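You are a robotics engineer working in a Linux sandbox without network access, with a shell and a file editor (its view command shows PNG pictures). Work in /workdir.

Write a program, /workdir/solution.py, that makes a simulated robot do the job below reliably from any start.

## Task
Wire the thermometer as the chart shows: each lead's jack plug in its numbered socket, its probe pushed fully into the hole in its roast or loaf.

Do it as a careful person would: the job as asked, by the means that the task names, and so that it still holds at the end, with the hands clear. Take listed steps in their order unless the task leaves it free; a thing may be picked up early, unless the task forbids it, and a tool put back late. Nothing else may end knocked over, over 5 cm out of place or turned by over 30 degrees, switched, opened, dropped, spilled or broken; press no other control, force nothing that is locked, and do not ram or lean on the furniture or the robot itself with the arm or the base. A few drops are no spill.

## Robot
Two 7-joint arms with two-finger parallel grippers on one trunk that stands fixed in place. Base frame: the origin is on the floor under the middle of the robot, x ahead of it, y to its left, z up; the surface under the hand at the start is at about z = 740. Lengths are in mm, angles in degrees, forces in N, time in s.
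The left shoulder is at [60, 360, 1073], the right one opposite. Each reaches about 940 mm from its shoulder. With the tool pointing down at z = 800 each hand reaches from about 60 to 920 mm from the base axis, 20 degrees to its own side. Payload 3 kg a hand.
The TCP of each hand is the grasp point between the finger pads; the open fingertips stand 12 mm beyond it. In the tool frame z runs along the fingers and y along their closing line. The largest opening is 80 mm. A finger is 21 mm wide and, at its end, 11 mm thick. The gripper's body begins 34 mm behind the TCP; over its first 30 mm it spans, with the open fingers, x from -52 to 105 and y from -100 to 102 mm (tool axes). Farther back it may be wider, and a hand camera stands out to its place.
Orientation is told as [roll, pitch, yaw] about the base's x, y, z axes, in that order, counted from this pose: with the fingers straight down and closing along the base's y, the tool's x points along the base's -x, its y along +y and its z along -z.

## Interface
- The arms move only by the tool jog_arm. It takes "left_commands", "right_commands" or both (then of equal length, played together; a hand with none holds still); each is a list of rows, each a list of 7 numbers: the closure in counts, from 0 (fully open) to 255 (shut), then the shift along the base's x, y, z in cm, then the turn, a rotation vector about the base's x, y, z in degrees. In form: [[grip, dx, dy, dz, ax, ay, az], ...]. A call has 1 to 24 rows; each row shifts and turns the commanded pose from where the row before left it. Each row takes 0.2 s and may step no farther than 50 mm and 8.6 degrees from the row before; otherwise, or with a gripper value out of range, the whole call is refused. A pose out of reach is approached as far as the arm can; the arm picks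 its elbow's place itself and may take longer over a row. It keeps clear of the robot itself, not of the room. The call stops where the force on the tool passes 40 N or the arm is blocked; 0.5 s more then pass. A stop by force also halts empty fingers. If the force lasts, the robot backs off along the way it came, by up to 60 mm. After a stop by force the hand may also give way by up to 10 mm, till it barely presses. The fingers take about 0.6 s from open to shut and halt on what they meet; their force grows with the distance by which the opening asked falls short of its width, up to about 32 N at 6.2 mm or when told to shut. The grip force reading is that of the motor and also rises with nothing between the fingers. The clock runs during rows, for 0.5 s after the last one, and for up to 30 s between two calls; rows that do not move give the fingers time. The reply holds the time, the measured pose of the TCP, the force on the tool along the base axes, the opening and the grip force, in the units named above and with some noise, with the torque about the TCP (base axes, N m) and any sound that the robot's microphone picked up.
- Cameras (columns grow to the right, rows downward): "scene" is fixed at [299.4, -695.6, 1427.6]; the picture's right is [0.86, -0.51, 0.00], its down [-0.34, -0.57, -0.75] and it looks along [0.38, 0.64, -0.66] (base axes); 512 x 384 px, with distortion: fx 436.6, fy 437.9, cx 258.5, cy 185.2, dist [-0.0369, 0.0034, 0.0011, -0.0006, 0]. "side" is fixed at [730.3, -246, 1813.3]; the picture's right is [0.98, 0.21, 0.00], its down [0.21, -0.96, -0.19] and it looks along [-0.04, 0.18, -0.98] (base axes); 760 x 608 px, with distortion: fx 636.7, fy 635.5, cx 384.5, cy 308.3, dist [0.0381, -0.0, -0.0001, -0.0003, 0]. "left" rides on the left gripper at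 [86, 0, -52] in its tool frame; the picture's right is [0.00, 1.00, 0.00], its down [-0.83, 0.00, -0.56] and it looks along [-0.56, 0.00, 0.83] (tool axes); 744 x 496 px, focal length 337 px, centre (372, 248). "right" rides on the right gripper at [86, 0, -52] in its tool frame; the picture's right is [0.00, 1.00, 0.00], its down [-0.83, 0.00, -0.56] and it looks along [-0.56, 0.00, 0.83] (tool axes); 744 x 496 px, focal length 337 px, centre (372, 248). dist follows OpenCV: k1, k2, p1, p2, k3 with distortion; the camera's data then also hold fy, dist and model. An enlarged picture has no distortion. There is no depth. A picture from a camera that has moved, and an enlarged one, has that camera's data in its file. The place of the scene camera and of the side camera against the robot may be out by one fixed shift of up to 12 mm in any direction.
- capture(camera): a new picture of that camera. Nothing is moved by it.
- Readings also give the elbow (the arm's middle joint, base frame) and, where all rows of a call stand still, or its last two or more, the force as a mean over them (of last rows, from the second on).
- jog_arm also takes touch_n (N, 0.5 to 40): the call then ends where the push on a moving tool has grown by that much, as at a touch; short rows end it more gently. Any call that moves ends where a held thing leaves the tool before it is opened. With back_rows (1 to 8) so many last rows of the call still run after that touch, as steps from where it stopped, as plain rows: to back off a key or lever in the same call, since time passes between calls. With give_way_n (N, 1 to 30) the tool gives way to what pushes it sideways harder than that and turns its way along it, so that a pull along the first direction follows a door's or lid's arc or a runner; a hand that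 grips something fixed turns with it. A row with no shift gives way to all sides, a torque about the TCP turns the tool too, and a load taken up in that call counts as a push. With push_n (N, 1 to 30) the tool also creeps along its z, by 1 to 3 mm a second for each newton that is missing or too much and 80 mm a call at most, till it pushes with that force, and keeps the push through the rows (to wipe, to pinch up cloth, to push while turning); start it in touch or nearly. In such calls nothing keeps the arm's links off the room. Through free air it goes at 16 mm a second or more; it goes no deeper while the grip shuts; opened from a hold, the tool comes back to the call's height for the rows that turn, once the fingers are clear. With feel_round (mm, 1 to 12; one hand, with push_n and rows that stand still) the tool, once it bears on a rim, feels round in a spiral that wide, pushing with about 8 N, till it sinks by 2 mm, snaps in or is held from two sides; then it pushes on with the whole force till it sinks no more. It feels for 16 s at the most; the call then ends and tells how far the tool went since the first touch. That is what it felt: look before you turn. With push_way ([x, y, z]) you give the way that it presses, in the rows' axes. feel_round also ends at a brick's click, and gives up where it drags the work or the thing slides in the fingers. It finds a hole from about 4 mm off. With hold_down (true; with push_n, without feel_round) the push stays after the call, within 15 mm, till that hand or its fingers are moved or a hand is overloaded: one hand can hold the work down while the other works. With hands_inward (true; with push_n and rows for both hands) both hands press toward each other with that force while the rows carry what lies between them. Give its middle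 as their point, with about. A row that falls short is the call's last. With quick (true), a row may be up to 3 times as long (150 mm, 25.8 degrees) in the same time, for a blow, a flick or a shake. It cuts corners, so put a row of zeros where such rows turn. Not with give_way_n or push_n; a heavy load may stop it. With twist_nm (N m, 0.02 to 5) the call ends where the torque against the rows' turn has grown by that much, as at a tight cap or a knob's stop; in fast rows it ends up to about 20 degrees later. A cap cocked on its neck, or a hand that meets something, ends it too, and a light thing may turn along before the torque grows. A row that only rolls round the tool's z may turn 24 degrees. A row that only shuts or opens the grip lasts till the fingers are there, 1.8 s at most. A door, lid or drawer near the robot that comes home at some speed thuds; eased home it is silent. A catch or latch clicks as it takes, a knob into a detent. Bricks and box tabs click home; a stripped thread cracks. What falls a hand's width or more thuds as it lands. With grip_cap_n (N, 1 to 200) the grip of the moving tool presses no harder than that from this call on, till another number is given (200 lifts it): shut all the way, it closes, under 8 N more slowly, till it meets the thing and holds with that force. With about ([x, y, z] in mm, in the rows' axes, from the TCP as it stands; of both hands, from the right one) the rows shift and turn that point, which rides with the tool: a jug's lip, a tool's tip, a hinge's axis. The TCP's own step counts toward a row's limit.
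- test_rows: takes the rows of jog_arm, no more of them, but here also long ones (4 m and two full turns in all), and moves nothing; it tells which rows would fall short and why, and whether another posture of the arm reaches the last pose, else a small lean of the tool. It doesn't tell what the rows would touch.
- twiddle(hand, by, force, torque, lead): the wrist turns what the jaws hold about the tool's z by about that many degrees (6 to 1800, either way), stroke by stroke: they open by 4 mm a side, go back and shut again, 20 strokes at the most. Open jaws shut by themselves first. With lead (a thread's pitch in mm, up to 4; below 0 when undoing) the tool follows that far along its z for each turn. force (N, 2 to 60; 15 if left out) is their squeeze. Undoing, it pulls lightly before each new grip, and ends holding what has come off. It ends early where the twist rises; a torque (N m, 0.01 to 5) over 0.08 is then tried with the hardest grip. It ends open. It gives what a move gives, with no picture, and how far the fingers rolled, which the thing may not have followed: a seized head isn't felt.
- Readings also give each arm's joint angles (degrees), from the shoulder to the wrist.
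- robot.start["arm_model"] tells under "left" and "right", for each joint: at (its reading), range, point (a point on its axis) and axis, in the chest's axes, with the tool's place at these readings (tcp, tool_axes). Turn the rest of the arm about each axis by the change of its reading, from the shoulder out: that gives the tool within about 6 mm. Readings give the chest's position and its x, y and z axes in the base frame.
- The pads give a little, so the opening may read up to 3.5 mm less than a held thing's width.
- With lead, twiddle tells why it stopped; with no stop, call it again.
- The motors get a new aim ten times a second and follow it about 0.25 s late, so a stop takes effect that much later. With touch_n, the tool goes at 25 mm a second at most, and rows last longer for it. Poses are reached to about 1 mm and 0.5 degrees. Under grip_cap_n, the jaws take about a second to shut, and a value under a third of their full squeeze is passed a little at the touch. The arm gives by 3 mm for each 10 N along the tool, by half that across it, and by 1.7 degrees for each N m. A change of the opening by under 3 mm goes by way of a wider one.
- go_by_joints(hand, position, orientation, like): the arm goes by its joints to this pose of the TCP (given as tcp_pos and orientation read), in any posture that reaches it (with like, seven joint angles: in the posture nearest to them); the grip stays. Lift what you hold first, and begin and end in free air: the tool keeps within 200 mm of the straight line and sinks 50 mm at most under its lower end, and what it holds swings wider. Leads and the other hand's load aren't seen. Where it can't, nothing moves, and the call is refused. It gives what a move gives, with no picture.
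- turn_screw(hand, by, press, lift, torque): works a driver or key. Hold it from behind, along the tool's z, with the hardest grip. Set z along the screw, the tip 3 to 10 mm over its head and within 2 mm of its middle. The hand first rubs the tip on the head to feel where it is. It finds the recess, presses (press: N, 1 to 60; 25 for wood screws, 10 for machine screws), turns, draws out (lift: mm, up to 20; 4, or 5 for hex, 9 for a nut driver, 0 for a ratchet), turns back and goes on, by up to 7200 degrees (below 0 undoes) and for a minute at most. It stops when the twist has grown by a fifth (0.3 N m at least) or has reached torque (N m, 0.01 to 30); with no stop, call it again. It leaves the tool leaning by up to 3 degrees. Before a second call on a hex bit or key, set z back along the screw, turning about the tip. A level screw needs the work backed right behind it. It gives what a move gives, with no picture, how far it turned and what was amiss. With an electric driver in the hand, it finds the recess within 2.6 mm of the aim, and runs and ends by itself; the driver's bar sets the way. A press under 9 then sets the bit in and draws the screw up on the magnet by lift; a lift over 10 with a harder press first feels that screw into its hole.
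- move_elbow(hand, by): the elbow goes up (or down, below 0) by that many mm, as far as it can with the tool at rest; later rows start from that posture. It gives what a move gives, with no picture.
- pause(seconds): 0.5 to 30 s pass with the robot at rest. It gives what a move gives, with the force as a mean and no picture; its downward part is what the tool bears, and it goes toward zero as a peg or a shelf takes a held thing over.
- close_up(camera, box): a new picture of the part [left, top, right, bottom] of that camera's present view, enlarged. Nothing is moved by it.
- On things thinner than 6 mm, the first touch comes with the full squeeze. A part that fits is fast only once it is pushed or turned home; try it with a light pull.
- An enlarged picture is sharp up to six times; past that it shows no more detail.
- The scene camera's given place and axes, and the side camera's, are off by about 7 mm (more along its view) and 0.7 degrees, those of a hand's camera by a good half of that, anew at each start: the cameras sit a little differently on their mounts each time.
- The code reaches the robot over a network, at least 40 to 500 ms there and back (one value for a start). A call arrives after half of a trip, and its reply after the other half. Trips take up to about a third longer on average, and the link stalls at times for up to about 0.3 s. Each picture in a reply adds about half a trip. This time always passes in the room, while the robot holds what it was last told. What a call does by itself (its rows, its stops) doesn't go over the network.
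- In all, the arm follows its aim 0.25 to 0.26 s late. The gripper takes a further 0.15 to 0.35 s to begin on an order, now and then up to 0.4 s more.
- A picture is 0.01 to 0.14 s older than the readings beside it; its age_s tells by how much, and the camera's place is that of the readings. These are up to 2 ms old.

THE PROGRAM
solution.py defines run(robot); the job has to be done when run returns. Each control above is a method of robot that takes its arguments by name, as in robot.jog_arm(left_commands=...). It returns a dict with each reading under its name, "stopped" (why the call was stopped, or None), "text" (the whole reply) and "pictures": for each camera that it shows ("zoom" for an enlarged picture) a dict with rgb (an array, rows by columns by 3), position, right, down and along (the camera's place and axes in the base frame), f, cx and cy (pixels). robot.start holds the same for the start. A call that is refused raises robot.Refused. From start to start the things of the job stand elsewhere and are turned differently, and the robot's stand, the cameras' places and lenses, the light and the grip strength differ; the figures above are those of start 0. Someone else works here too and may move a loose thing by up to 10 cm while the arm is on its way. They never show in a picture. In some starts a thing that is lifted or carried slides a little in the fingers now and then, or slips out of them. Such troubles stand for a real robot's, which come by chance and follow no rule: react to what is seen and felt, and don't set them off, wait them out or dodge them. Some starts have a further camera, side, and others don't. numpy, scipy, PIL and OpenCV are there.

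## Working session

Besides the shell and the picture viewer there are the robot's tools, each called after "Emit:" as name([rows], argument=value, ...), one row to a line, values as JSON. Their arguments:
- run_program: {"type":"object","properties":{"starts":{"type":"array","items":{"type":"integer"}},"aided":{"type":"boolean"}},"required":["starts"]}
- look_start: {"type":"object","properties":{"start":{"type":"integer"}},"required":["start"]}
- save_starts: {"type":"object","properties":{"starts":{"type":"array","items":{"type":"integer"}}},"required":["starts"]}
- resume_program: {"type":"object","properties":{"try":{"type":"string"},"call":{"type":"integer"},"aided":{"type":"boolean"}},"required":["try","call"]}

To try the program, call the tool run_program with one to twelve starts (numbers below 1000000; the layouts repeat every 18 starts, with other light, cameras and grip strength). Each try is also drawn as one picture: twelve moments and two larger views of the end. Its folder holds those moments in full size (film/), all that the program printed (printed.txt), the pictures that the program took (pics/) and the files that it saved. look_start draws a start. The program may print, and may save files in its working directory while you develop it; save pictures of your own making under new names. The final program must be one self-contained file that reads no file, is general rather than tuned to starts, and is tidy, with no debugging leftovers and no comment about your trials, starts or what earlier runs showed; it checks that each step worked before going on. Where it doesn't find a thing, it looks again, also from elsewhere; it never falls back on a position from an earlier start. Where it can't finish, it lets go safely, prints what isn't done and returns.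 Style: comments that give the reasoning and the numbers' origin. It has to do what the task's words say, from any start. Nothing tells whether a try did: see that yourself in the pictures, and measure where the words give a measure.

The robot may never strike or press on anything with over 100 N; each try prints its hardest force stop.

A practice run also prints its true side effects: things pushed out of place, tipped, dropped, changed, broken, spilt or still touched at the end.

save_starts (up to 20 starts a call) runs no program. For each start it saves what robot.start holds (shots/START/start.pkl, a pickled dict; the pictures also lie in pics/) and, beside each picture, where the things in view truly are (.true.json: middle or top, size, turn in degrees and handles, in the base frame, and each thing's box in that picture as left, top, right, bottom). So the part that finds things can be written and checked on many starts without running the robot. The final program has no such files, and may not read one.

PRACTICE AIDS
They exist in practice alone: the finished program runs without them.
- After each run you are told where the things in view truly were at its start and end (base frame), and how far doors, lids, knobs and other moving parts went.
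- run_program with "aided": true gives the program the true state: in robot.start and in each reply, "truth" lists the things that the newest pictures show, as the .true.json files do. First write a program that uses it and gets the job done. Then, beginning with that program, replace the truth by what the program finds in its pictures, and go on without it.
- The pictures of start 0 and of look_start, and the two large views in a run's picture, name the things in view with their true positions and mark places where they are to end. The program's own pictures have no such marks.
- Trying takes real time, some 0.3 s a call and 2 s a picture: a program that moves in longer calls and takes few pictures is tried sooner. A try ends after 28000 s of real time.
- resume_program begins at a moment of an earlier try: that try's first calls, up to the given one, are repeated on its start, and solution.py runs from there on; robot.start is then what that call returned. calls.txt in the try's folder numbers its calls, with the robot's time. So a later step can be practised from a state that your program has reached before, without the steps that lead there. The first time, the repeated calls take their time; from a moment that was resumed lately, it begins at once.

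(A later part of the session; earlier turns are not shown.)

```bash
cd /workdir && ls dev dev/src && wc -l dev/src/* && cat dev/build.sh && cat dev/src/f_skills.py
```

```text
dev:
L.py
ba.py
build.sh
cam.py
dbg.py
e1.py
e10.py
e11.py
e12.py
e13.py
e14.py
e15.py
e16.py
e17.py
e2.py
e3.py
e4.py
e5.py
e6.py
e7.py
e8.py
e9.py
gs.py
ins.py
ins2.py
lg.sh
lib0.py
lq.sh
mont.py
mounts.pkl
old_g_plan.py
ortho.py
ortho0.py
ps.py
show.py
showlog.py
src
sub.py
t1.py
t2.py
t3.py
t4.py
t5.py
t6.py
tilt.py
tri.py
truth.py
wander.py
x1.py
x2.py
x3.py
x4.py
x5.py
x6.py
x6g.py
x7.py
x8.py
xb.sh
xr.py
xr_gen.py

dev/src:
a_geom.py
b_calib.py
c_fix.py
d_ends.py
e_robot.py
f_skills.py
g_layout.py
h_job.py
  161 dev/src/a_geom.py
   56 dev/src/b_calib.py
  234 dev/src/c_fix.py
  318 dev/src/d_ends.py
  117 dev/src/e_robot.py
  490 dev/src/f_skills.py
  120 dev/src/g_layout.py
  352 dev/src/h_job.py
 1848 total
#!/bin/sh
cd /workdir; cat dev/src/*.py > solution.py; [ "$1" = final ] || cat dev/dbg.py >> solution.py; python3 -m py_compile solution.py && wc -l solution.py


# -------------------------------------------------------------------------- taking an end

# How an end is held: from above and behind, the fingers leaning toward the point so that
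# the camera sees along it.  `lean`: as far as the camera stays off the cable (plug), or
# less, so that the needle shows beyond the handle (probe).  `back`: the TCP's place behind
# the body's middle, which leaves the housing short of the face that the end goes into.
# `held`: the opening read with it in the grip (the pads give by about 1.5 mm).
GRIPS = {PLUG: dict(lean=25, back=10, held=(9.3, 12.2)), PROBE: dict(lean=16, back=12, held=(11.3, 14.2))}
FINGERTIPS_DOWN = TABLE + 15    # the TCP's height when the leaning fingertips meet the table
UPRIGHT_DOWN = TABLE + 12.5     # and when they point straight down
CARRY = TABLE + 75              # above the seated ends (55), low enough to drag the lead little
ABOVE_ALL = TABLE + 160         # the fingertips clear the thermometer (128)
RAKE_LEAN = 23                  # leaning so, the housing stands only 31 mm ahead of the TCP


def open_for(radius):
    """3 mm of play on each side: more would only gather the cables that lie beside it."""
    return 2 * radius + 6.5


def grasp_pose(end):
    """The TCP and the tool's axes for a lying end: fingertips on the table, unless its stiff
    cable holds it tipped onto its point.  The hand then tips along and grips it in the air."""
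    grip = GRIPS[end.shape]
    if end.nose_up < -6:
        behind = [-grip["back"], 0, FINGERTIPS_DOWN - end.shape.lying - 1]
        return end.at + frame(end.yaw, end.nose_up) @ behind, tool_pose(end.yaw, grip["lean"] + end.nose_up)
    tcp = end.at - frame(end.yaw)[:, 0] * grip["back"]
    return np.r_[tcp[:2], FINGERTIPS_DOWN], tool_pose(end.yaw, grip["lean"])


def from_above(tcp, tool):
    """The poses by which the hand comes down to one on the table."""
    return [(np.r_[tcp[:2], ABOVE_ALL], tool), (tcp, tool)]


def come_down(hand, tcp, tool, height):
    """To `height` over a pose on the table; guarded, since things may have been moved."""
    hand.go(*from_above(tcp, tool)[0])
    # A mere jolt can stop it once.
    if all(hand.go(tcp + UP * height, tool, step=5, settle=2, touch_n=6)["stopped"] for _ in range(2)):
        raise Awkward("the hand met something on its way down")


def touch_down(hand, depth):
    """Down till the hand bears on something, at most `depth`; the height reached."""
    hand.shift(-UP * depth, step=0.6, touch_n=3)
    return hand.tcp[2]


def cable_beside(view, colour, radius, at, yaw):
    """Whether another lead lies so near a body that fingers closing at `at` would gather it."""
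    across = radius + np.arange(6)
    ground = np.r_[at[:2], TABLE + 2] + grid(np.arange(-10, 11, 2), np.r_[across, -across], [0]) @ frame(yaw).T
    return sum(sample(tint(view.rgb, other), view.project(ground)).sum() for other in COLOURS if other != colour) > 10


def close_at(hand, floor, leeway, over_cable):
    """Down till the fingertips touch, which on the bare table is at the height `floor` (to
    1.5 mm), and shut them: if need be so far above it that they pass over a cable (3.8 mm)."""
    above = touch_down(hand, hand.tcp[2] - floor + 5) - floor
    if above > leeway:
        raise Awkward("a finger landed on something")
    if over_cable:
        hand.shift(UP * (4.5 if above < 2 else 1), settle=1)
    hand.open_to(0)


def grasp(hand, end):
    """Close the fingers on a lying end; its likely pose in the tool frame."""
    hand.grip = hand.counts(open_for(end.shape.radius))
    come_down(hand, *grasp_pose(end), 45)

    # Close in on it by its own picture: it may have been moved, and the arm is only good to 2 mm.
    hover = 14
    for reach, spread in [(14, (5, 6, 1.5, 6, 4))] + [(4, (2, 3, 1.5, 3, 3))] * 4:
        view = hand.look_at(end.at, 330)
        end, quality = fit_end(view, end, spread, reach, finger_mask(view, hand.opening))
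        if quality < 0.4:
            raise NotThere("it is not where it was seen")
        tcp, tool = grasp_pose(end)
        off, twist = tcp + UP * hover - view.tcp, turn_between(view.tool, tool)
        ahead, left, up = off @ frame(end.yaw)
        if abs(ahead) < 2 and abs(left) < 1.2 and abs(up) < 5 and np.linalg.norm(twist) < 3:
            break
        if hand.shift(off, twist, step=5, settle=2, touch_n=6)["stopped"]:
            raise Awkward("the hand met something above it")

    if tcp[2] > FINGERTIPS_DOWN:
        touch_down(hand, view.tcp[2] - tcp[2])
        hand.open_to(0)
    else:       # a fingertip may come to rest on a cable and still grip well
        close_at(hand, FINGERTIPS_DOWN, 6.5, cable_beside(view, end.colour, end.shape.radius, tcp, end.yaw))
    held = end.into(hand.tcp, hand.tool)
    low, high = GRIPS[end.shape]["held"]
    if not low < hand.opening < high:
        raise Awkward(f"the fingers closed to {hand.opening:.1f} mm")
    # Closing has centred it between the pads and turned it along them.
    return held.posed(held.at * [1, 0, 1], along_pads(unit(held.way * [1, 0, 1])))


def along_pads(way):
    """Axes in the tool frame with x along `way` and y along the closing line."""
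    up = unit(np.cross(way, [0, 1, 0]))
    return np.column_stack([way, np.cross(up, way), up])


def see_held(hand, held):
    """The held end's pose in the tool frame, measured anew, and the picture."""
    if hand.opening < GRIPS[held.shape]["held"][0] - 2:
        raise Trouble("it is no longer in the fingers")
    view = hand.look_at(held.out_of(hand.tcp, hand.tool).place(np.array([8.0, 0, 0])), 300)
    hidden = finger_mask(view, hand.opening)
    best, quality = None, 0
    # It may have slid along the pads or tipped between them since it was last seen.
    for slide, tip in ((0, 0), (0, 9), (0, -9), (6, 0), (-6, 0), (0, 20), (0, -20), (6, 12), (6, -12)):
        guess = held.posed(held.at + held.way * slide, turn([0, tip, 0]) @ held.axes).out_of(view.tcp, view.tool)
        fitted, score = fit_end(view, guess, (4, 1.5, 3, 2, 8), 4, hidden)
        if score > quality:
            best, quality = fitted, score
        if quality > 0.7:
            break
    if quality < 0.45:
        raise Trouble("it can't be made out in the fingers")
    return best.into(view.tcp, view.tool), view


def carry(hand, position, tool):
    """A move with a lead in the hand.  It stops before a caught lead can drag anything far."""
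    if hand.go(position, tool, step=20, touch_n=8)["stopped"]:
        raise Trouble("it caught on something while it was carried")


def set_down(hand, height):
    """Lower what is held till the TCP is at `height` or it bears on something."""
    hand.go(np.r_[hand.tcp[:2], height], step=4, touch_n=4)


def put_back(hand, trail):
    """Undo a failed attempt: back through the poses of `trail`, and down onto the table."""
    try:
        for position, tool in trail[:0:-1]:
            carry(hand, position, tool)
    except Trouble as trouble:
        print("  laid down short of its place:", trouble)
    set_down(hand, trail[0][0][2] + 2)


# ------------------------------------------------------------------ making room for a grip

def rake(hand, pose, distance):
    """Draw what lies under the shut fingertips toward the robot."""
    hand.grip = hand.counts(1.5)
    come_down(hand, *pose, 16)
    if touch_down(hand, 21) > FINGERTIPS_DOWN + 14:
        raise Awkward("the fingers landed on something")
    hand.shift([-distance, 0, 0], step=4, push_n=2, push_way=[0, 0, -1])
    hand.shift([4, 0, 30], step=15)


def lay_aside(hand, colour, radius, path):
    """Pinch a lead's body or cable at the first pose of `path` and lay it down under the last."""
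    (tcp, tool), spot = path[0], np.r_[path[0][0][:2], TABLE + radius]
    hand.grip = hand.counts(open_for(radius))
    come_down(hand, tcp, tool, 18)
    for _ in range(3):              # centre the fingers on the band of its colour
        view = hand.look_at(spot, 330)
        sideways = np.arange(-9, 9.1, 0.5)
        band = spot + grid(np.arange(-5, 6), np.linspace(-radius, radius, 5), [0]) @ tool.T
        share = sample(tint(view.rgb, colour), view.project(band + np.outer(sideways, tool[:, 1])[:, None])).mean(1)
        if share.max() < 0.45:
            raise NotThere("it is not where it was seen")
        spot = spot + tool[:, 1] * sideways[share > 0.9 * share.max()].mean()
        off = (spot - view.tcp) @ tool[:, 1]
        if abs(off) < 1.2:
            break
        hand.shift(off * tool[:, 1], step=5, settle=2)
    close_at(hand, UPRIGHT_DOWN, 1.3 * radius,
             radius > CABLE_RADIUS and cable_beside(view, colour, radius, spot, heading(tool[:, 0])))
    if hand.opening < 0.35 * radius:
        raise Awkward("the fingers closed on nothing")
    try:
        for position, tool in path[1:]:
            carry(hand, position, tool)
    finally:
        set_down(hand, UPRIGHT_DOWN + 3)
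        hand.open_to(open_for(radius) + 2)


# -------------------------------------------------------------------------- putting it in

def holding_pose(held, target, gap, roll, nose_up=0):
    """The TCP and tool axes that put the held end in line, its point `gap` short of the mouth."""
    tool = frame(target.yaw, nose_up, roll) @ along_pads(held.way).T
    return target.at - target.axes[:, 0] * gap - tool @ held.tip, tool


def room_at_face(held, target, inside, roll, nose_up=0):
    """What is left between the hand and the face when the point is `inside` the mouth."""
    face = Block("face", target, (0, 50), 60, THERMOMETER_TOP if held.shape is PLUG else FOOD_TOP)
    return clearance(*holding_pose(held, target, -inside, roll, nose_up), 2 * held.shape.radius, [face])


def entry_tilt(held, target, roll):
    """The drag of its cable may tip an end in the fingers.  It is then offered nose up by as
    much as lets the point well in before the hand's housing meets the face."""
    inside = 0.4 * held.shape.point
    tilt = next((a for a in range(13) if room_at_face(held, target, inside, roll, a) > 1), None)
    if tilt is None:
        raise Trouble("it has slid or tipped too far in the fingers")
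    return tilt


def pad_centre(held):
    """The point of the held end's axis that lies midway between the pads' edges."""
    return held.at - held.way * held.at[0] / held.way[0]


def tipped(held, angle):
    """The held end after the hand has leant back by `angle` about the pads."""
    centre, rotation = pad_centre(held), turn([0, angle, 0])
    return held.posed(centre + rotation @ (held.at - centre), rotation @ held.axes)


class Insertion:
    """Brings a held end into its socket or hole, watching both in one picture: whatever is
    wrong with the camera's pose then shifts them alike.

    A subclass gives the `marks` of the mouth, the `least_marks` that must show, the `stride` of
    the push, the `slack` by which the work may retreat before it, and `start_in`."""

    def __init__(self, hand, held, target, roll):
        self.hand, self.held, self.target, self.roll = hand, held, target, roll
        self.way = target.axes[:, 0]
        self.rest = hand.force()
        hand.heard = ""

    def depth(self):
        return self.hand.tcp @ self.way

    def end(self):
        return self.held.out_of(self.hand.tcp, self.hand.tool)

    def hidden(self, view):
        """The pixels in which the face does not show."""
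        hidden = finger_mask(view, self.hand.opening)
        fill_hull(hidden, view.project(self.held.out_of(view.tcp, view.tool).place(self.held.shape.corners)))
        return hidden

    def measure(self, reach):
        """The mouth as seen from the point (ahead, left, up) and the turn still to make,
        or None if the mouth does not show."""
        self.held, view = see_held(self.hand, self.held)
        seen, quality, marks = fit_marks(view, self.target, self.marks, (0.5, 5, 5, 0.1), reach, self.hidden(view))
        if quality < 0.5 or marks < self.least_marks:
            return None
        self.target = seen
        tool = holding_pose(self.held, seen, 0, self.roll, entry_tilt(self.held, seen, self.roll))[1]
        return (seen.at - self.held.out_of(view.tcp, view.tool).tip) @ seen.axes, turn_between(view.tool, tool)

    def sight(self, reach):
        """Measure; if the end itself covers the mouth, look over it from lower down."""
        for _ in range(3):
            seen = self.measure(reach)
            if seen is not None:
                return seen
            self.hand.shift(-3 * (self.way + UP), step=2, settle=2, touch_n=4)
            reach = 14
        raise Trouble("its place is not where it was seen")

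    def line_up(self, stages, reach=4):
        """For each stage (gap, below, within) set the point `gap` before the mouth and `below`
        it, to `within` across the way.  Returns the gap reached."""
        mouth, twist = self.sight(reach)
        for gap, below, within in stages:
            for _ in range(8):
                off, twisted = mouth - [gap, 0, below], np.linalg.norm(twist) > 1.5
                if np.hypot(*off[1:]) < within and abs(off[0]) < 2 and not twisted:
                    break
                off[0] *= abs(off[0]) > 1
                lever = self.hand.tool @ self.held.tip
                self.hand.shift(self.target.axes @ off + lever - turn(twist * twisted) @ lever, twist * twisted,
                                step=2, settle=2, touch_n=4)
                mouth, twist = self.sight(4)
                within *= 1.15      # the joints' play may keep it hunting
            else:
                raise Trouble("it could not be lined up")
        return mouth[0]

    def feel(self, distance):
        """Creep ahead; whether something was touched.  The stop comes 0.25 s late and the arm
        gives 1 mm for 2.3 N: at 3.5 mm a second the push stays under the 4.5 N that would
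        slide a roast in its tin."""
        return bool(self.hand.shift(self.way * distance, step=0.7, touch_n=2.5)["stopped"])

    def enter(self, goal):
        """Feel on toward the depth `goal`.  A rub in the mouth stops the hand like the face
        does, but lets it get on afterwards.  Returns the depth reached."""
        before = -np.inf
        while before + 1.5 < self.depth() < goal - 1.5:
            before = self.depth()
            self.feel(goal - before)
        return self.depth()

    def touching_face(self):
        """The point is on the face: take its depth over into the target, and return the hand's."""
        self.target = Target(self.target.at + self.way * ((self.end().tip - self.target.at) @ self.way), self.target.yaw)
        return self.depth()

    def give_way(self, load, least):
        """Yield to the sideways part of a load, which would add friction, tip the end in the
        fingers or slide the work.  Returns whether there was more of it than `least`."""
        side = load - self.way * (load @ self.way)
        if np.linalg.norm(side) > least:
            self.hand.shift(np.clip(side / 2.5, -1.2, 1.2), settle=1)
        return np.linalg.norm(side) > least

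    def lean_needed(self):
        """How far the hand has to lean back about the pads to push the end home before its
        housing meets the face."""
        self.held = see_held(self.hand, self.held)[0]
        for angle in range(0, 35, 2):
            if room_at_face(tipped(self.held, angle), self.target, self.held.shape.point, self.roll) > 5:
                return angle
        raise Trouble("it is held too near its point")

    def straighten(self, angle):
        """With the point held by the mouth, ease the grip and move the hand so that the end
        lies level and the hand leans back by `angle` more."""
        hand = self.hand
        for _ in range(3):
            if not self.give_way(hand.force() - self.rest, 1.3):
                break
        goal = tipped(self.held, angle)
        tool = holding_pose(goal, self.target, 0, self.roll)[1]
        back = max(0, (self.end().tip - self.target.at) @ self.way) / 2     # the middle of what is inside stays
        position = hand.tcp + hand.tool @ (self.held.tip - back * self.held.way) - tool @ (goal.tip - back * goal.way)
        hand.squeeze(2)
        hand.go(position, tool, step=3, settle=2)
        self.held = goal

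    def push(self, goal):
        """Push on in strides, to the depth `goal` at most; whether the snap was heard."""
        hand, shoves, stride = self.hand, 0, self.stride
        while "snap" not in hand.heard and self.depth() < goal and shoves < 3:
            reply = hand.play([np.r_[self.way * stride / 4, 0, 0, 0]] * 4 + [np.zeros(6)] * 4)
            load = np.array(hand.read("mean force", "wrist_force")) - self.rest
            if "snap" not in hand.heard:
                self.give_way(load, 0.8)
            if load @ self.way < -14 or reply["stopped"]:
                break
            heavy = load @ self.way < -7.5          # from there on a tin or the thermometer slides
            shoves, stride = shoves + heavy, 2 if heavy else self.stride
        return "snap" in hand.heard

    def rock(self, axis):
        """An end that is canted by 3 degrees or more jams short of home.  Rocked about the mouth
        under a push too light to slide the work, it slips on as it passes through the line."""
        steps = [np.r_[0, 0, 0, axis * way] for way in np.repeat((0.9, -0.9, -0.9, 0.9), 6)]
        self.hand.play(steps, push_n=6, push_way=self.way.tolist(), about=(self.target.at - self.hand.tcp).tolist())

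    def push_home(self):
        # At the full lean the camera looks along the end and can't judge its tilt, so that last
        # step is kept short enough to be taken blind.
        angle = self.lean_needed()
        if angle > 14:
            self.straighten(angle - 8)
            angle = self.lean_needed()
        self.straighten(angle)
        # This grip bears the 6 to 8 N of the snap, yet lets the end pivot into line between the
        # pads; what is left of a cant then shows as a sideways load.
        self.hand.squeeze(6)
        goal = (self.hand.tcp + self.target.at - self.end().tip) @ self.way + self.held.shape.point + self.slack
        for axis in (self.target.axes[:, 1], UP):
            if self.push(goal):
                return
            self.rock(axis)
            goal = max(goal, self.depth() + 5)
        self.hand.squeeze(200)
        if not self.push(goal):
            raise Trouble("it did not snap home")

    def regrip(self):
        """An end that has left the fingers may stick in its mouth: take hold of it there."""
        hand = self.hand
        hand.open_to(open_for(self.held.shape.radius))
        view = hand.look_at(self.end().at, 300)
        end, quality = fit_end(view, self.end(), (6, 2, 3, 3, 5), 8, finger_mask(view, hand.opening))
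        if quality < 0.45:
            raise Trouble("it slipped out of the fingers")
        self.held = self.held.posed(self.held.at - 2 * self.held.way, self.held.axes)       # a longer hold
        hand.shift(end.at - self.held.out_of(view.tcp, view.tool).at, step=2, settle=2, touch_n=4)
        hand.open_to(0, grip_cap_n=200)

    def run(self):
        """Seat the end, or else draw it out again.  Returns the mouth, where it then is."""
        start = self.depth()
        try:
            try:
                self.start_in()
                self.push_home()
            except Slipped:
                self.regrip()
                self.push_home()
            finally:
                self.hand.squeeze(200)
        except Trouble:
            self.hand.shift(-self.way * max(0, self.depth() - start), step=5, touch_n=12)
            raise
        return Target(self.end().tip - self.way * self.held.shape.point, self.target.yaw)


class PlugInsertion(Insertion):
    """`socket` is the place in the row, from 0; `free` are the offsets of the empty sockets."""

    least_marks = 12
    stride, slack = 2, 5

    def __init__(self, hand, held, target, roll, socket, free):
        super().__init__(hand, held, target, roll)
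        self.socket, self.marks = socket, rings(free - SOCKET_OFFSETS[socket])

    def hidden(self, view):
        leads = sum(tint(view.rgb, colour) for colour in COLOURS) > 0.8     # cables and seated plugs
        return super().hidden(view) | leads

    def check_socket(self):
        """All rings look alike and the thermometer may have been moved, so count along the row."""
        view = self.hand.look()
        hidden = self.hidden(view)
        scores = [np.prod(fit_marks(view, self.target, rings(SOCKET_OFFSETS - own), (3, 2, 2, 4), 2, hidden)[1:])
                  for own in SOCKET_OFFSETS]
        if max(scores) > scores[self.socket] + 15:      # a ring in full view has 60 marks
            raise Trouble("it stands before another socket")

    def start_in(self):
        hand = self.hand
        # The pin hides behind the body and depth shows poorly from behind, so the face is
        # felt first, on the ring under the mouth.
        gap = self.line_up([(14, 4.5, 3), (7, 4.5, 1.5)], reach=12)
        self.check_socket()
        if not self.feel(gap + 9):
            raise Trouble("the thermometer's face was not met")
        face = self.touching_face()
        hand.shift(-3 * self.way, settle=1)
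        self.line_up([(3, 0, 0.9)])
        # The joints' play shifts the pin by a mm or so at each reversal, as much as the mouth
        # forgives.  After a miss it stays on the ring and is slid over into the mouth, farther
        # each time to take up that play.
        for extra in (0, 0.3, 0.6, 0.6, 0.9, 0.9):
            if self.enter(face + 8) > face + 3:
                self.push(face + 4.5)       # past its tapered nose, so that the mouth holds it
                return
            across = self.target.axes[:, 1:] @ self.sight(4)[0][1:]
            hand.shift(across + extra * unit(across), step=0.4, settle=3, push_n=2, push_way=self.way.tolist())
        raise Trouble("the pin did not find the socket")


class ProbeInsertion(Insertion):
    marks = HOLE
    least_marks = 26    # a short arc of so small a hole is too easily found in the edges of the fingers
    stride, slack = 5, 26       # the food may slide by 20 mm, till it meets the back of its tin

    def hidden(self, view):
        hidden = super().hidden(view)
        needle = grid((0, PROBE.body / 2 + PROBE.point), (-1.8, 1.8), (-1.5, 1.5))
        fill_hull(hidden, view.project(self.held.out_of(view.tcp, view.tool).place(needle)))
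        return hidden

    def stir(self, radius):
        """Circle once with the point under a light push, so that it slips off the mouth's rim."""
        path = np.pad(circle(0, radius, False)[np.r_[0:60:6, 0], 0], ((1, 1), (0, 0))) @ self.target.axes.T
        self.hand.play([np.r_[step, 0, 0, 0] for step in np.diff(path, axis=0)], push_n=3, push_way=self.way.tolist())

    def start_in(self):
        stages, reach = [(18, 3, 2), (7, 0, 0.8)], 12
        for _ in range(3):
            face = self.line_up(stages, reach) + self.depth()
            # The needle hides the hole by the time it touches, so the last mm or two are felt.
            for radius in (0, 1.2, 2, 3):
                if radius:
                    self.stir(radius)
                if self.enter(face + 18) > face + 10:
                    return
            self.touching_face()
            self.hand.shift(-10 * self.way, step=4, settle=1)
            stages, reach = stages[-1:], 5
        raise Trouble("the needle did not find the hole")
```

```bash
cd /workdir && cat dev/src/h_job.py
```

```text
# ------------------------------------------------------------------------------- the job

ENDS = list(itertools.product(COLOURS, (PLUG, PROBE)))
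# Where the hand cameras look down from (x, and y from the thermometer's middle): the first
# shows the whole of the table's front, the others look round what may hide an end.
VANTAGES = ((570, 280), (560, 160), (540, 400))


class Wiring:
    """Looks at the table, takes the easiest next step, and looks again."""

    def __init__(self, robot):
        latest = dict(robot.start)
        self.hands = {name: Hand(robot, name, latest) for name in HANDS}
        self.middle = 0.0                   # y of the thermometer
        self.chart = self.sockets = None
        self.holes, self.faces, self.rims = {}, {}, {}  # by food: its hole, the colour round that, its tin
        self.snapped = set()                # ends that were heard going home
        self.seated, self.unseen = set(), set()     # those not found loose since; of them, those out of sight
        self.effort = dict.fromkeys(ENDS, 0)        # what has been spent on each end so far
        self.relaid, self.raked = dict.fromkeys(ENDS, 0), dict.fromkeys(ENDS, 0)    # how often
        self.awkward = set()                # ends that have to be laid anew before the next grip
        self.doubted, self.missed = [], []
        self.stale = False                  # whether the fixtures may no longer stand where they were seen

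    # ---- looking

    def park(self, hand, vantage=VANTAGES[0]):
        """Let go, then up and aside, where the camera sees its half of the table from above."""
        if hand.tcp[2] < ABOVE_ALL - 10:
            if hand.opening < 16:
                hand.open_to(hand.opening + 9)
            hand.shift([-10, 0, ABOVE_ALL - hand.tcp[2]], step=25)
        hand.grip = 0
        hand.aim_camera([vantage[0], self.middle + vantage[1] * SIDE[hand.name], TABLE + 330], -12)

    def make_way(self, hand, poses):
        """The idle hand keeps 230 mm aside of the other's path: each is 204 mm wide."""
        idle = next(other for other in self.hands.values() if other is not hand)
        aside = 230 + max((position[1] - self.middle) * SIDE[idle.name] for position, _ in poses)
        if aside > VANTAGES[0][1] + 30:
            self.park(idle, (VANTAGES[0][0] - 60, aside + 100))

    def calibrate_cameras(self):
        for hand in self.hands.values():
            for vantage in VANTAGES:
                self.park(hand, vantage)
                hand.mount, quality = calibrate(hand.picture([130, 200, 614, 496]), hand.opening)
                if quality > 0.6:
                    break
            else:
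                raise Trouble(f"the {hand.name} camera does not show its fingers")

    def search(self, hand, eyes, lean, find, what):
        """Look from one place after another till `find` makes something of the picture."""
        for eye in eyes:
            hand.aim_camera(eye, lean)
            found = find()
            if found is not None:
                return found
        raise Trouble(f"{what} was not found")

    def free_sockets(self):
        taken = [k for k, (colour, _) in enumerate(self.chart or []) if (colour, PLUG) in self.seated]
        return np.delete(SOCKET_OFFSETS, taken)

    def locate_sockets(self, hand):
        for shifts in ((0, 120, -120, 240, -240), (0, 20, -20)):    # find it, then face it squarely
            self.sockets = self.search(hand, [(540, self.middle + y, TABLE + 190) for y in shifts], 15,
                                       lambda: find_thermometer(hand.look(), self.free_sockets()), "the thermometer")
            squarely = abs(self.sockets.at[1] - self.middle) < 60
            self.middle = self.sockets.at[1]
            if squarely:
                break

    def search_tin(self, hand, pick):
        """A tin stands on each side of the thermometer; `pick` chooses among the holes seen there.
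        Returns its choice and the picture."""
        side = SIDE[hand.name]
        eyes = [(x, self.middle + side * y, TABLE + z)
                for x, y, z in ((540, 265, 190), (560, 230, 160), (560, 330, 170), (600, 280, 220), (480, 280, 190))]

        def find():
            view = hand.look()
            choice = pick([hole for hole in find_holes(view) if (hole[0][1] - self.middle) * side > 90])
            return choice and (choice, view)

        return self.search(hand, eyes, 15, find, f"the food on the {hand.name}")

    def note_hole(self, food, hole, view):
        at, self.faces[food] = hole
        self.rims[food] = find_rim(view, at)
        self.holes[food] = Target(at, self.rims[food].yaw)

    def look_round(self):
        self.calibrate_cameras()
        hand = self.hands["left"]
        self.locate_sockets(hand)
        eyes = [(x, self.middle + y, TABLE + z) for x, y, z in ((600, 0, 440), (640, 70, 400), (620, -70, 470))]
        boxes = itertools.cycle(([120, 0, 624, 336], None))
        self.chart = self.search(hand, [eye for eye in eyes for _ in range(2)], 32,
                                 lambda: read_chart(hand.look(next(boxes))), "the chart")
        sights = [self.search_tin(hand, pair_holes) for hand in self.hands.values()]
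        holes = [(hole, view) for pair, view in sights for hole in pair]
        foods, _ = name_foods([face for (_, face), _ in holes], FOOD_FACES)
        for food, (hole, view) in zip(foods, holes):
            self.note_hole(food, hole, view)

    def look_again(self):
        """Find the empty sockets and holes anew: what holds them may have been shoved or moved."""
        for hand in self.hands.values():
            self.park(hand)
        if len(self.free_sockets()):
            self.locate_sockets(self.hands["left"])
        for colour, food in self.chart:
            if (colour, PROBE) not in self.seated:
                hand = self.hands_for(self.holes[food].at[1])[0]
                self.note_hole(food, *self.search_tin(hand, lambda holes: self.hole_of(food, holes)))

    def hole_of(self, food, holes):
        """Which of these holes is the food's, or None.  The faces' hues differ by 0.2 or more."""
        alike = [hole for hole in holes if np.hypot(*np.subtract(ratios(hole[1]), ratios(self.faces[food]))) < 0.12]
        return min(alike, key=lambda hole: np.linalg.norm(hole[0] - self.holes[food].at), default=None)

    def socket(self, colour):
        return [other for other, _ in self.chart].index(colour)

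    def target(self, colour, shape):
        if shape is PROBE:
            return self.holes[dict(self.chart)[colour]]
        return Target(self.sockets.at + self.sockets.axes[:, 1] * SOCKET_OFFSETS[self.socket(colour)], self.sockets.yaw)

    def at_home(self, colour, shape):
        mouth = self.target(colour, shape)
        return End(colour, shape, mouth.at - mouth.axes[:, 0] * shape.body / 2, mouth.axes)

    def fixtures(self):
        """What stands up from the table.  The sizes were measured in the pictures."""
        return ([Block("thermometer", self.sockets, (0, 100), 85, THERMOMETER_TOP)]
                + [Block(food, hole, (0, 175), 55, FOOD_TOP) for food, hole in self.holes.items()]
                + [Block("tin", rim, (-3, 200), 75, RIM_HEIGHT) for rim in self.rims.values()])

    def blocks(self):
        """The fixtures and the seated ends, with the stiff start of their cables."""
        return self.fixtures() + [Block("end", self.target(colour, shape), (-shape.body - 16, 0), shape.radius,
                                        self.target(colour, shape).at[2] + shape.radius) for colour, shape in self.seated]

    def survey(self):
        """The layout, from the first vantage that shows every end, or else the most."""
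        seen, self.seated = [], set()
        for vantage in VANTAGES:
            for hand in self.hands.values():
                self.park(hand, vantage)
            survey = Survey([hand.look() for hand in self.hands.values()], self.fixtures(),
                            [self.at_home(*key) for key in self.snapped])
            self.seated |= {end.key for end in survey.seated}
            seen.append((survey, [end for colour in COLOURS for end in survey.find(
                colour, [shape for shape in (PLUG, PROBE) if (colour, shape) not in self.seated], self.doubted)]))
            survey, loose = max(((survey, [end for end in ends if end.key not in self.seated]) for survey, ends in seen),
                                key=lambda sight: len(sight[1]))
            if len(self.seated) + len(loose) == len(ENDS):
                break
        for hand in self.hands.values() if len(seen) > 1 else ():
            self.park(hand)
        self.unseen = self.snapped - self.seated - {end.key for end in loose}
        self.seated |= self.unseen
        return Layout(survey, loose, self.blocks(), self.missed)

    # ---- choosing

    def hands_for(self, y):
        return [self.hands[name] for name in (HANDS if y > self.middle else HANDS[::-1])]

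    def moving(self, layout, end, ground=None):
        """(cost, step) for laying an end elsewhere, off the `ground` that another needs; or None."""
        other = end.colour, PROBE if end.shape is PLUG else PLUG
        anchor = next((e for e in layout.loose if e.key == other), self.at_home(*other))
        keep_off = [(1, lane(self.target(*key))) for key in ENDS
                    if key != end.key and (key in self.seated or end.shape is PROBE)]
        keep_off += [] if ground is None else [(8, ground)]
        places = layout.free_places(end, self.target(*end.key), anchor, keep_off)
        moves = list(itertools.islice(layout.moves(end, places), 8))
        return (3 + moves[0][0] + 2 * self.relaid[end.key], lambda: self.move(end, moves)) if moves else None

    def next_for(self, layout, end):
        """(cost, step) of what is best done next for one end."""
        raking, landing = layout.raking(end), layout.landing(end)
        cables = layout.survey.foreign(end.colour, landing).mean()
        direct, ground = (6 * cables, lambda: self.seat(end)), lane(self.target(*end.key))
        awkward = end.key in self.awkward or abs(end.yaw) > 125     # beyond that the wrists can't turn
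        if raking:
            pose, distance, ground = raking
            direct = 2.5 + self.raked[end.key], lambda: self.rake(end, pose, distance)
            awkward |= self.raked[end.key] > 2 or distance < 10
        elif layout.near(end, landing):
            ground, awkward = landing, True
        elif layout.cover(end):
            awkward = True
        # These had better be laid elsewhere first, if that can be done.
        options = [self.moving(layout, other, ground) for other in layout.near(end, ground, 4)]
        options += [self.moving(layout, end)] if awkward else []
        options.append((direct[0] + 6 * bool(options) + 6 * awkward, direct[1]))
        return min(filter(None, options), key=lambda option: option[0])

    def choose(self, layout):
        """The end to work for and the step to take, or None."""
        options, best = [], (np.inf, None)
        for end in layout.loose:
            # Near the table's edge, a push of its own or another cable could send it over.
            at_risk = end.at[0] < layout.survey.edge + 27
            if end.shape is PLUG or (end.colour, PLUG) in self.seated:      # the task names the plug first
                # A seated probe's loop falls over the other ends, the more the farther out it is.
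                rank = (end.shape is PROBE) * (25 + abs(self.target(*end.key).at[1] - self.middle) / 100)
                options.append((rank + 1.5 * self.effort[end.key] - 3 * at_risk, end))
            if at_risk and end.shape is PROBE and any(other.shape is PLUG for other in layout.loose):
                cost, step = self.moving(layout, end) or (np.inf, None)
                best = min(best, (cost - 5, (end, step)), key=lambda option: option[0])
        for rank, end in sorted(options, key=lambda option: option[0]):
            if rank < best[0]:
                cost, step = self.next_for(layout, end)
                best = min(best, (rank + cost, (end, step)), key=lambda option: option[0])
        return best[1]

    def rolls(self, held, target):
        """Rolls about the end's axis, best first: the hand's wide body has to pass the
        neighbours that stand farther forward than the target."""
        own = "thermometer" if held.shape is PLUG else dict(self.chart)[held.colour]
        blocks = [block for block in self.blocks() if block.name != own]

        def room(roll):
            poses = [holding_pose(held, target, gap, roll) for gap in (10, -held.shape.point - 3)]
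            return min(clearance(tcp, tool, 20, blocks) for tcp, tool in poses)

        rooms = {roll: room(roll) for roll in sorted(range(-30, 31, 10), key=abs)}
        return sorted((roll for roll in rooms if rooms[roll] > min(1, max(rooms.values()) - 1)),
                      key=lambda roll: -min(rooms[roll], 7))

    def carry_path(self, start, held, target, roll):
        """Poses from above the place of picking to before the target.  The hand turns only
        where its body (radius 112) is clear of all that stands."""
        free = min([self.sockets.at[0] - 8] + [hole.at[0] - 10 for hole in self.holes.values()]) - 120
        tcp, tool = holding_pose(held, target, 30, roll)
        before = tcp - target.axes[:, 0] * max(0, tcp[0] - free)
        return [(np.r_[min(start[0][0], free), start[0][1], CARRY], start[1]),
                (np.r_[before[:2], CARRY], tool), (tcp - UP * 4, tool)]

    # ---- doing

    def rake(self, end, pose, distance):
        self.raked[end.key] += 1
        self.missed.append(pose[0])
        hand = self.hands_for(pose[0][1])[0]
        self.make_way(hand, [pose])
        rake(hand, pose, distance)
        self.awkward.discard(end.key)

    def move(self, end, moves):
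        self.relaid[end.key] += 1
        for _, radius, path in moves:
            for hand in self.hands_for(end.at[1]):
                if hand.reaches(from_above(*path[0]) + path[1:]):
                    self.missed.append(path[0][0])
                    self.make_way(hand, path)
                    lay_aside(hand, end.colour, radius, path)
                    return self.awkward.discard(end.key)
        raise Trouble(f"no hand can lay the {end} aside")

    def seat(self, end):
        target, (tcp, tool) = self.target(*end.key), grasp_pose(end)
        held = end.into(tcp, tool)
        try:
            for hand, roll in itertools.product(self.hands_for(end.at[1]), self.rolls(held, target)):
                home = holding_pose(held, target, -end.shape.point - 8, roll)
                path = from_above(tcp, tool) + self.carry_path((tcp, tool), held, target, roll) + [home]
                if hand.reaches(path):
                    break
            else:
                raise Awkward("no hand reaches both it and its place")
            self.make_way(hand, path)
            held = grasp(hand, end)
        except Awkward:
            self.awkward.add(end.key)
            raise
        except NotThere:
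            self.doubted.append(end)
            raise

        trail = [(hand.tcp, hand.tool), (np.r_[hand.tcp[:2], CARRY], hand.tool)]
        try:
            carry(hand, *trail[1])
            held = see_held(hand, held)[0]
            entry_tilt(held, target, roll)
            for pose in self.carry_path(trail[1], held, target, roll):
                carry(hand, *pose)
                trail.append(pose)
            if end.shape is PLUG:
                mouth = PlugInsertion(hand, held, target, roll, self.socket(end.colour), self.free_sockets()).run()
            else:
                mouth = ProbeInsertion(hand, held, target, roll).run()
        except Trouble:
            if hand.holds(end.shape):
                put_back(hand, trail)
            raise
        hand.open_to(open_for(end.shape.radius) + 2)
        hand.shift(UP * 40 - mouth.axes[:, 0] * 20, step=15)
        self.snapped.add(end.key)
        self.seated.add(end.key)
        shove = (mouth.at - target.at) * [1, 1, 0]
        if np.linalg.norm(shove) > 5:
            (target if end.shape is PROBE else self.sockets).at += shove
            self.stale = True

    def work(self):
        self.look_round()
        for _ in range(45):             # eight insertions, and room for clearing and for mishaps
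            if self.stale:
                self.stale = False
                try:
                    self.look_again()
                except Trouble as trouble:
                    print("Going by the last sight, since", trouble)
            choice = self.choose(self.survey())
            if choice is None:
                return
            end, step = choice
            try:
                step()
            except Trouble as trouble:
                print(f"{end}: {trouble}")
                self.effort[end.key] += 1
                self.stale = True
            else:
                self.effort[end.key] += 0.3


def run(robot):
    job = Wiring(robot)
    try:
        job.work()
    except Trouble as trouble:
        print("Stopped:", trouble)
    for hand in job.hands.values():
        job.park(hand)
    for colour, shape in ENDS:
        if (colour, shape) not in job.seated:
            print(f"Not done: the {colour} {shape.name}")
        elif (colour, shape) in job.unseen:
            print(f"The {colour} {shape.name} snapped home, but does not show in its place now")
    if len(job.seated - job.unseen) == len(ENDS):
        print("All four leads are wired.")
```

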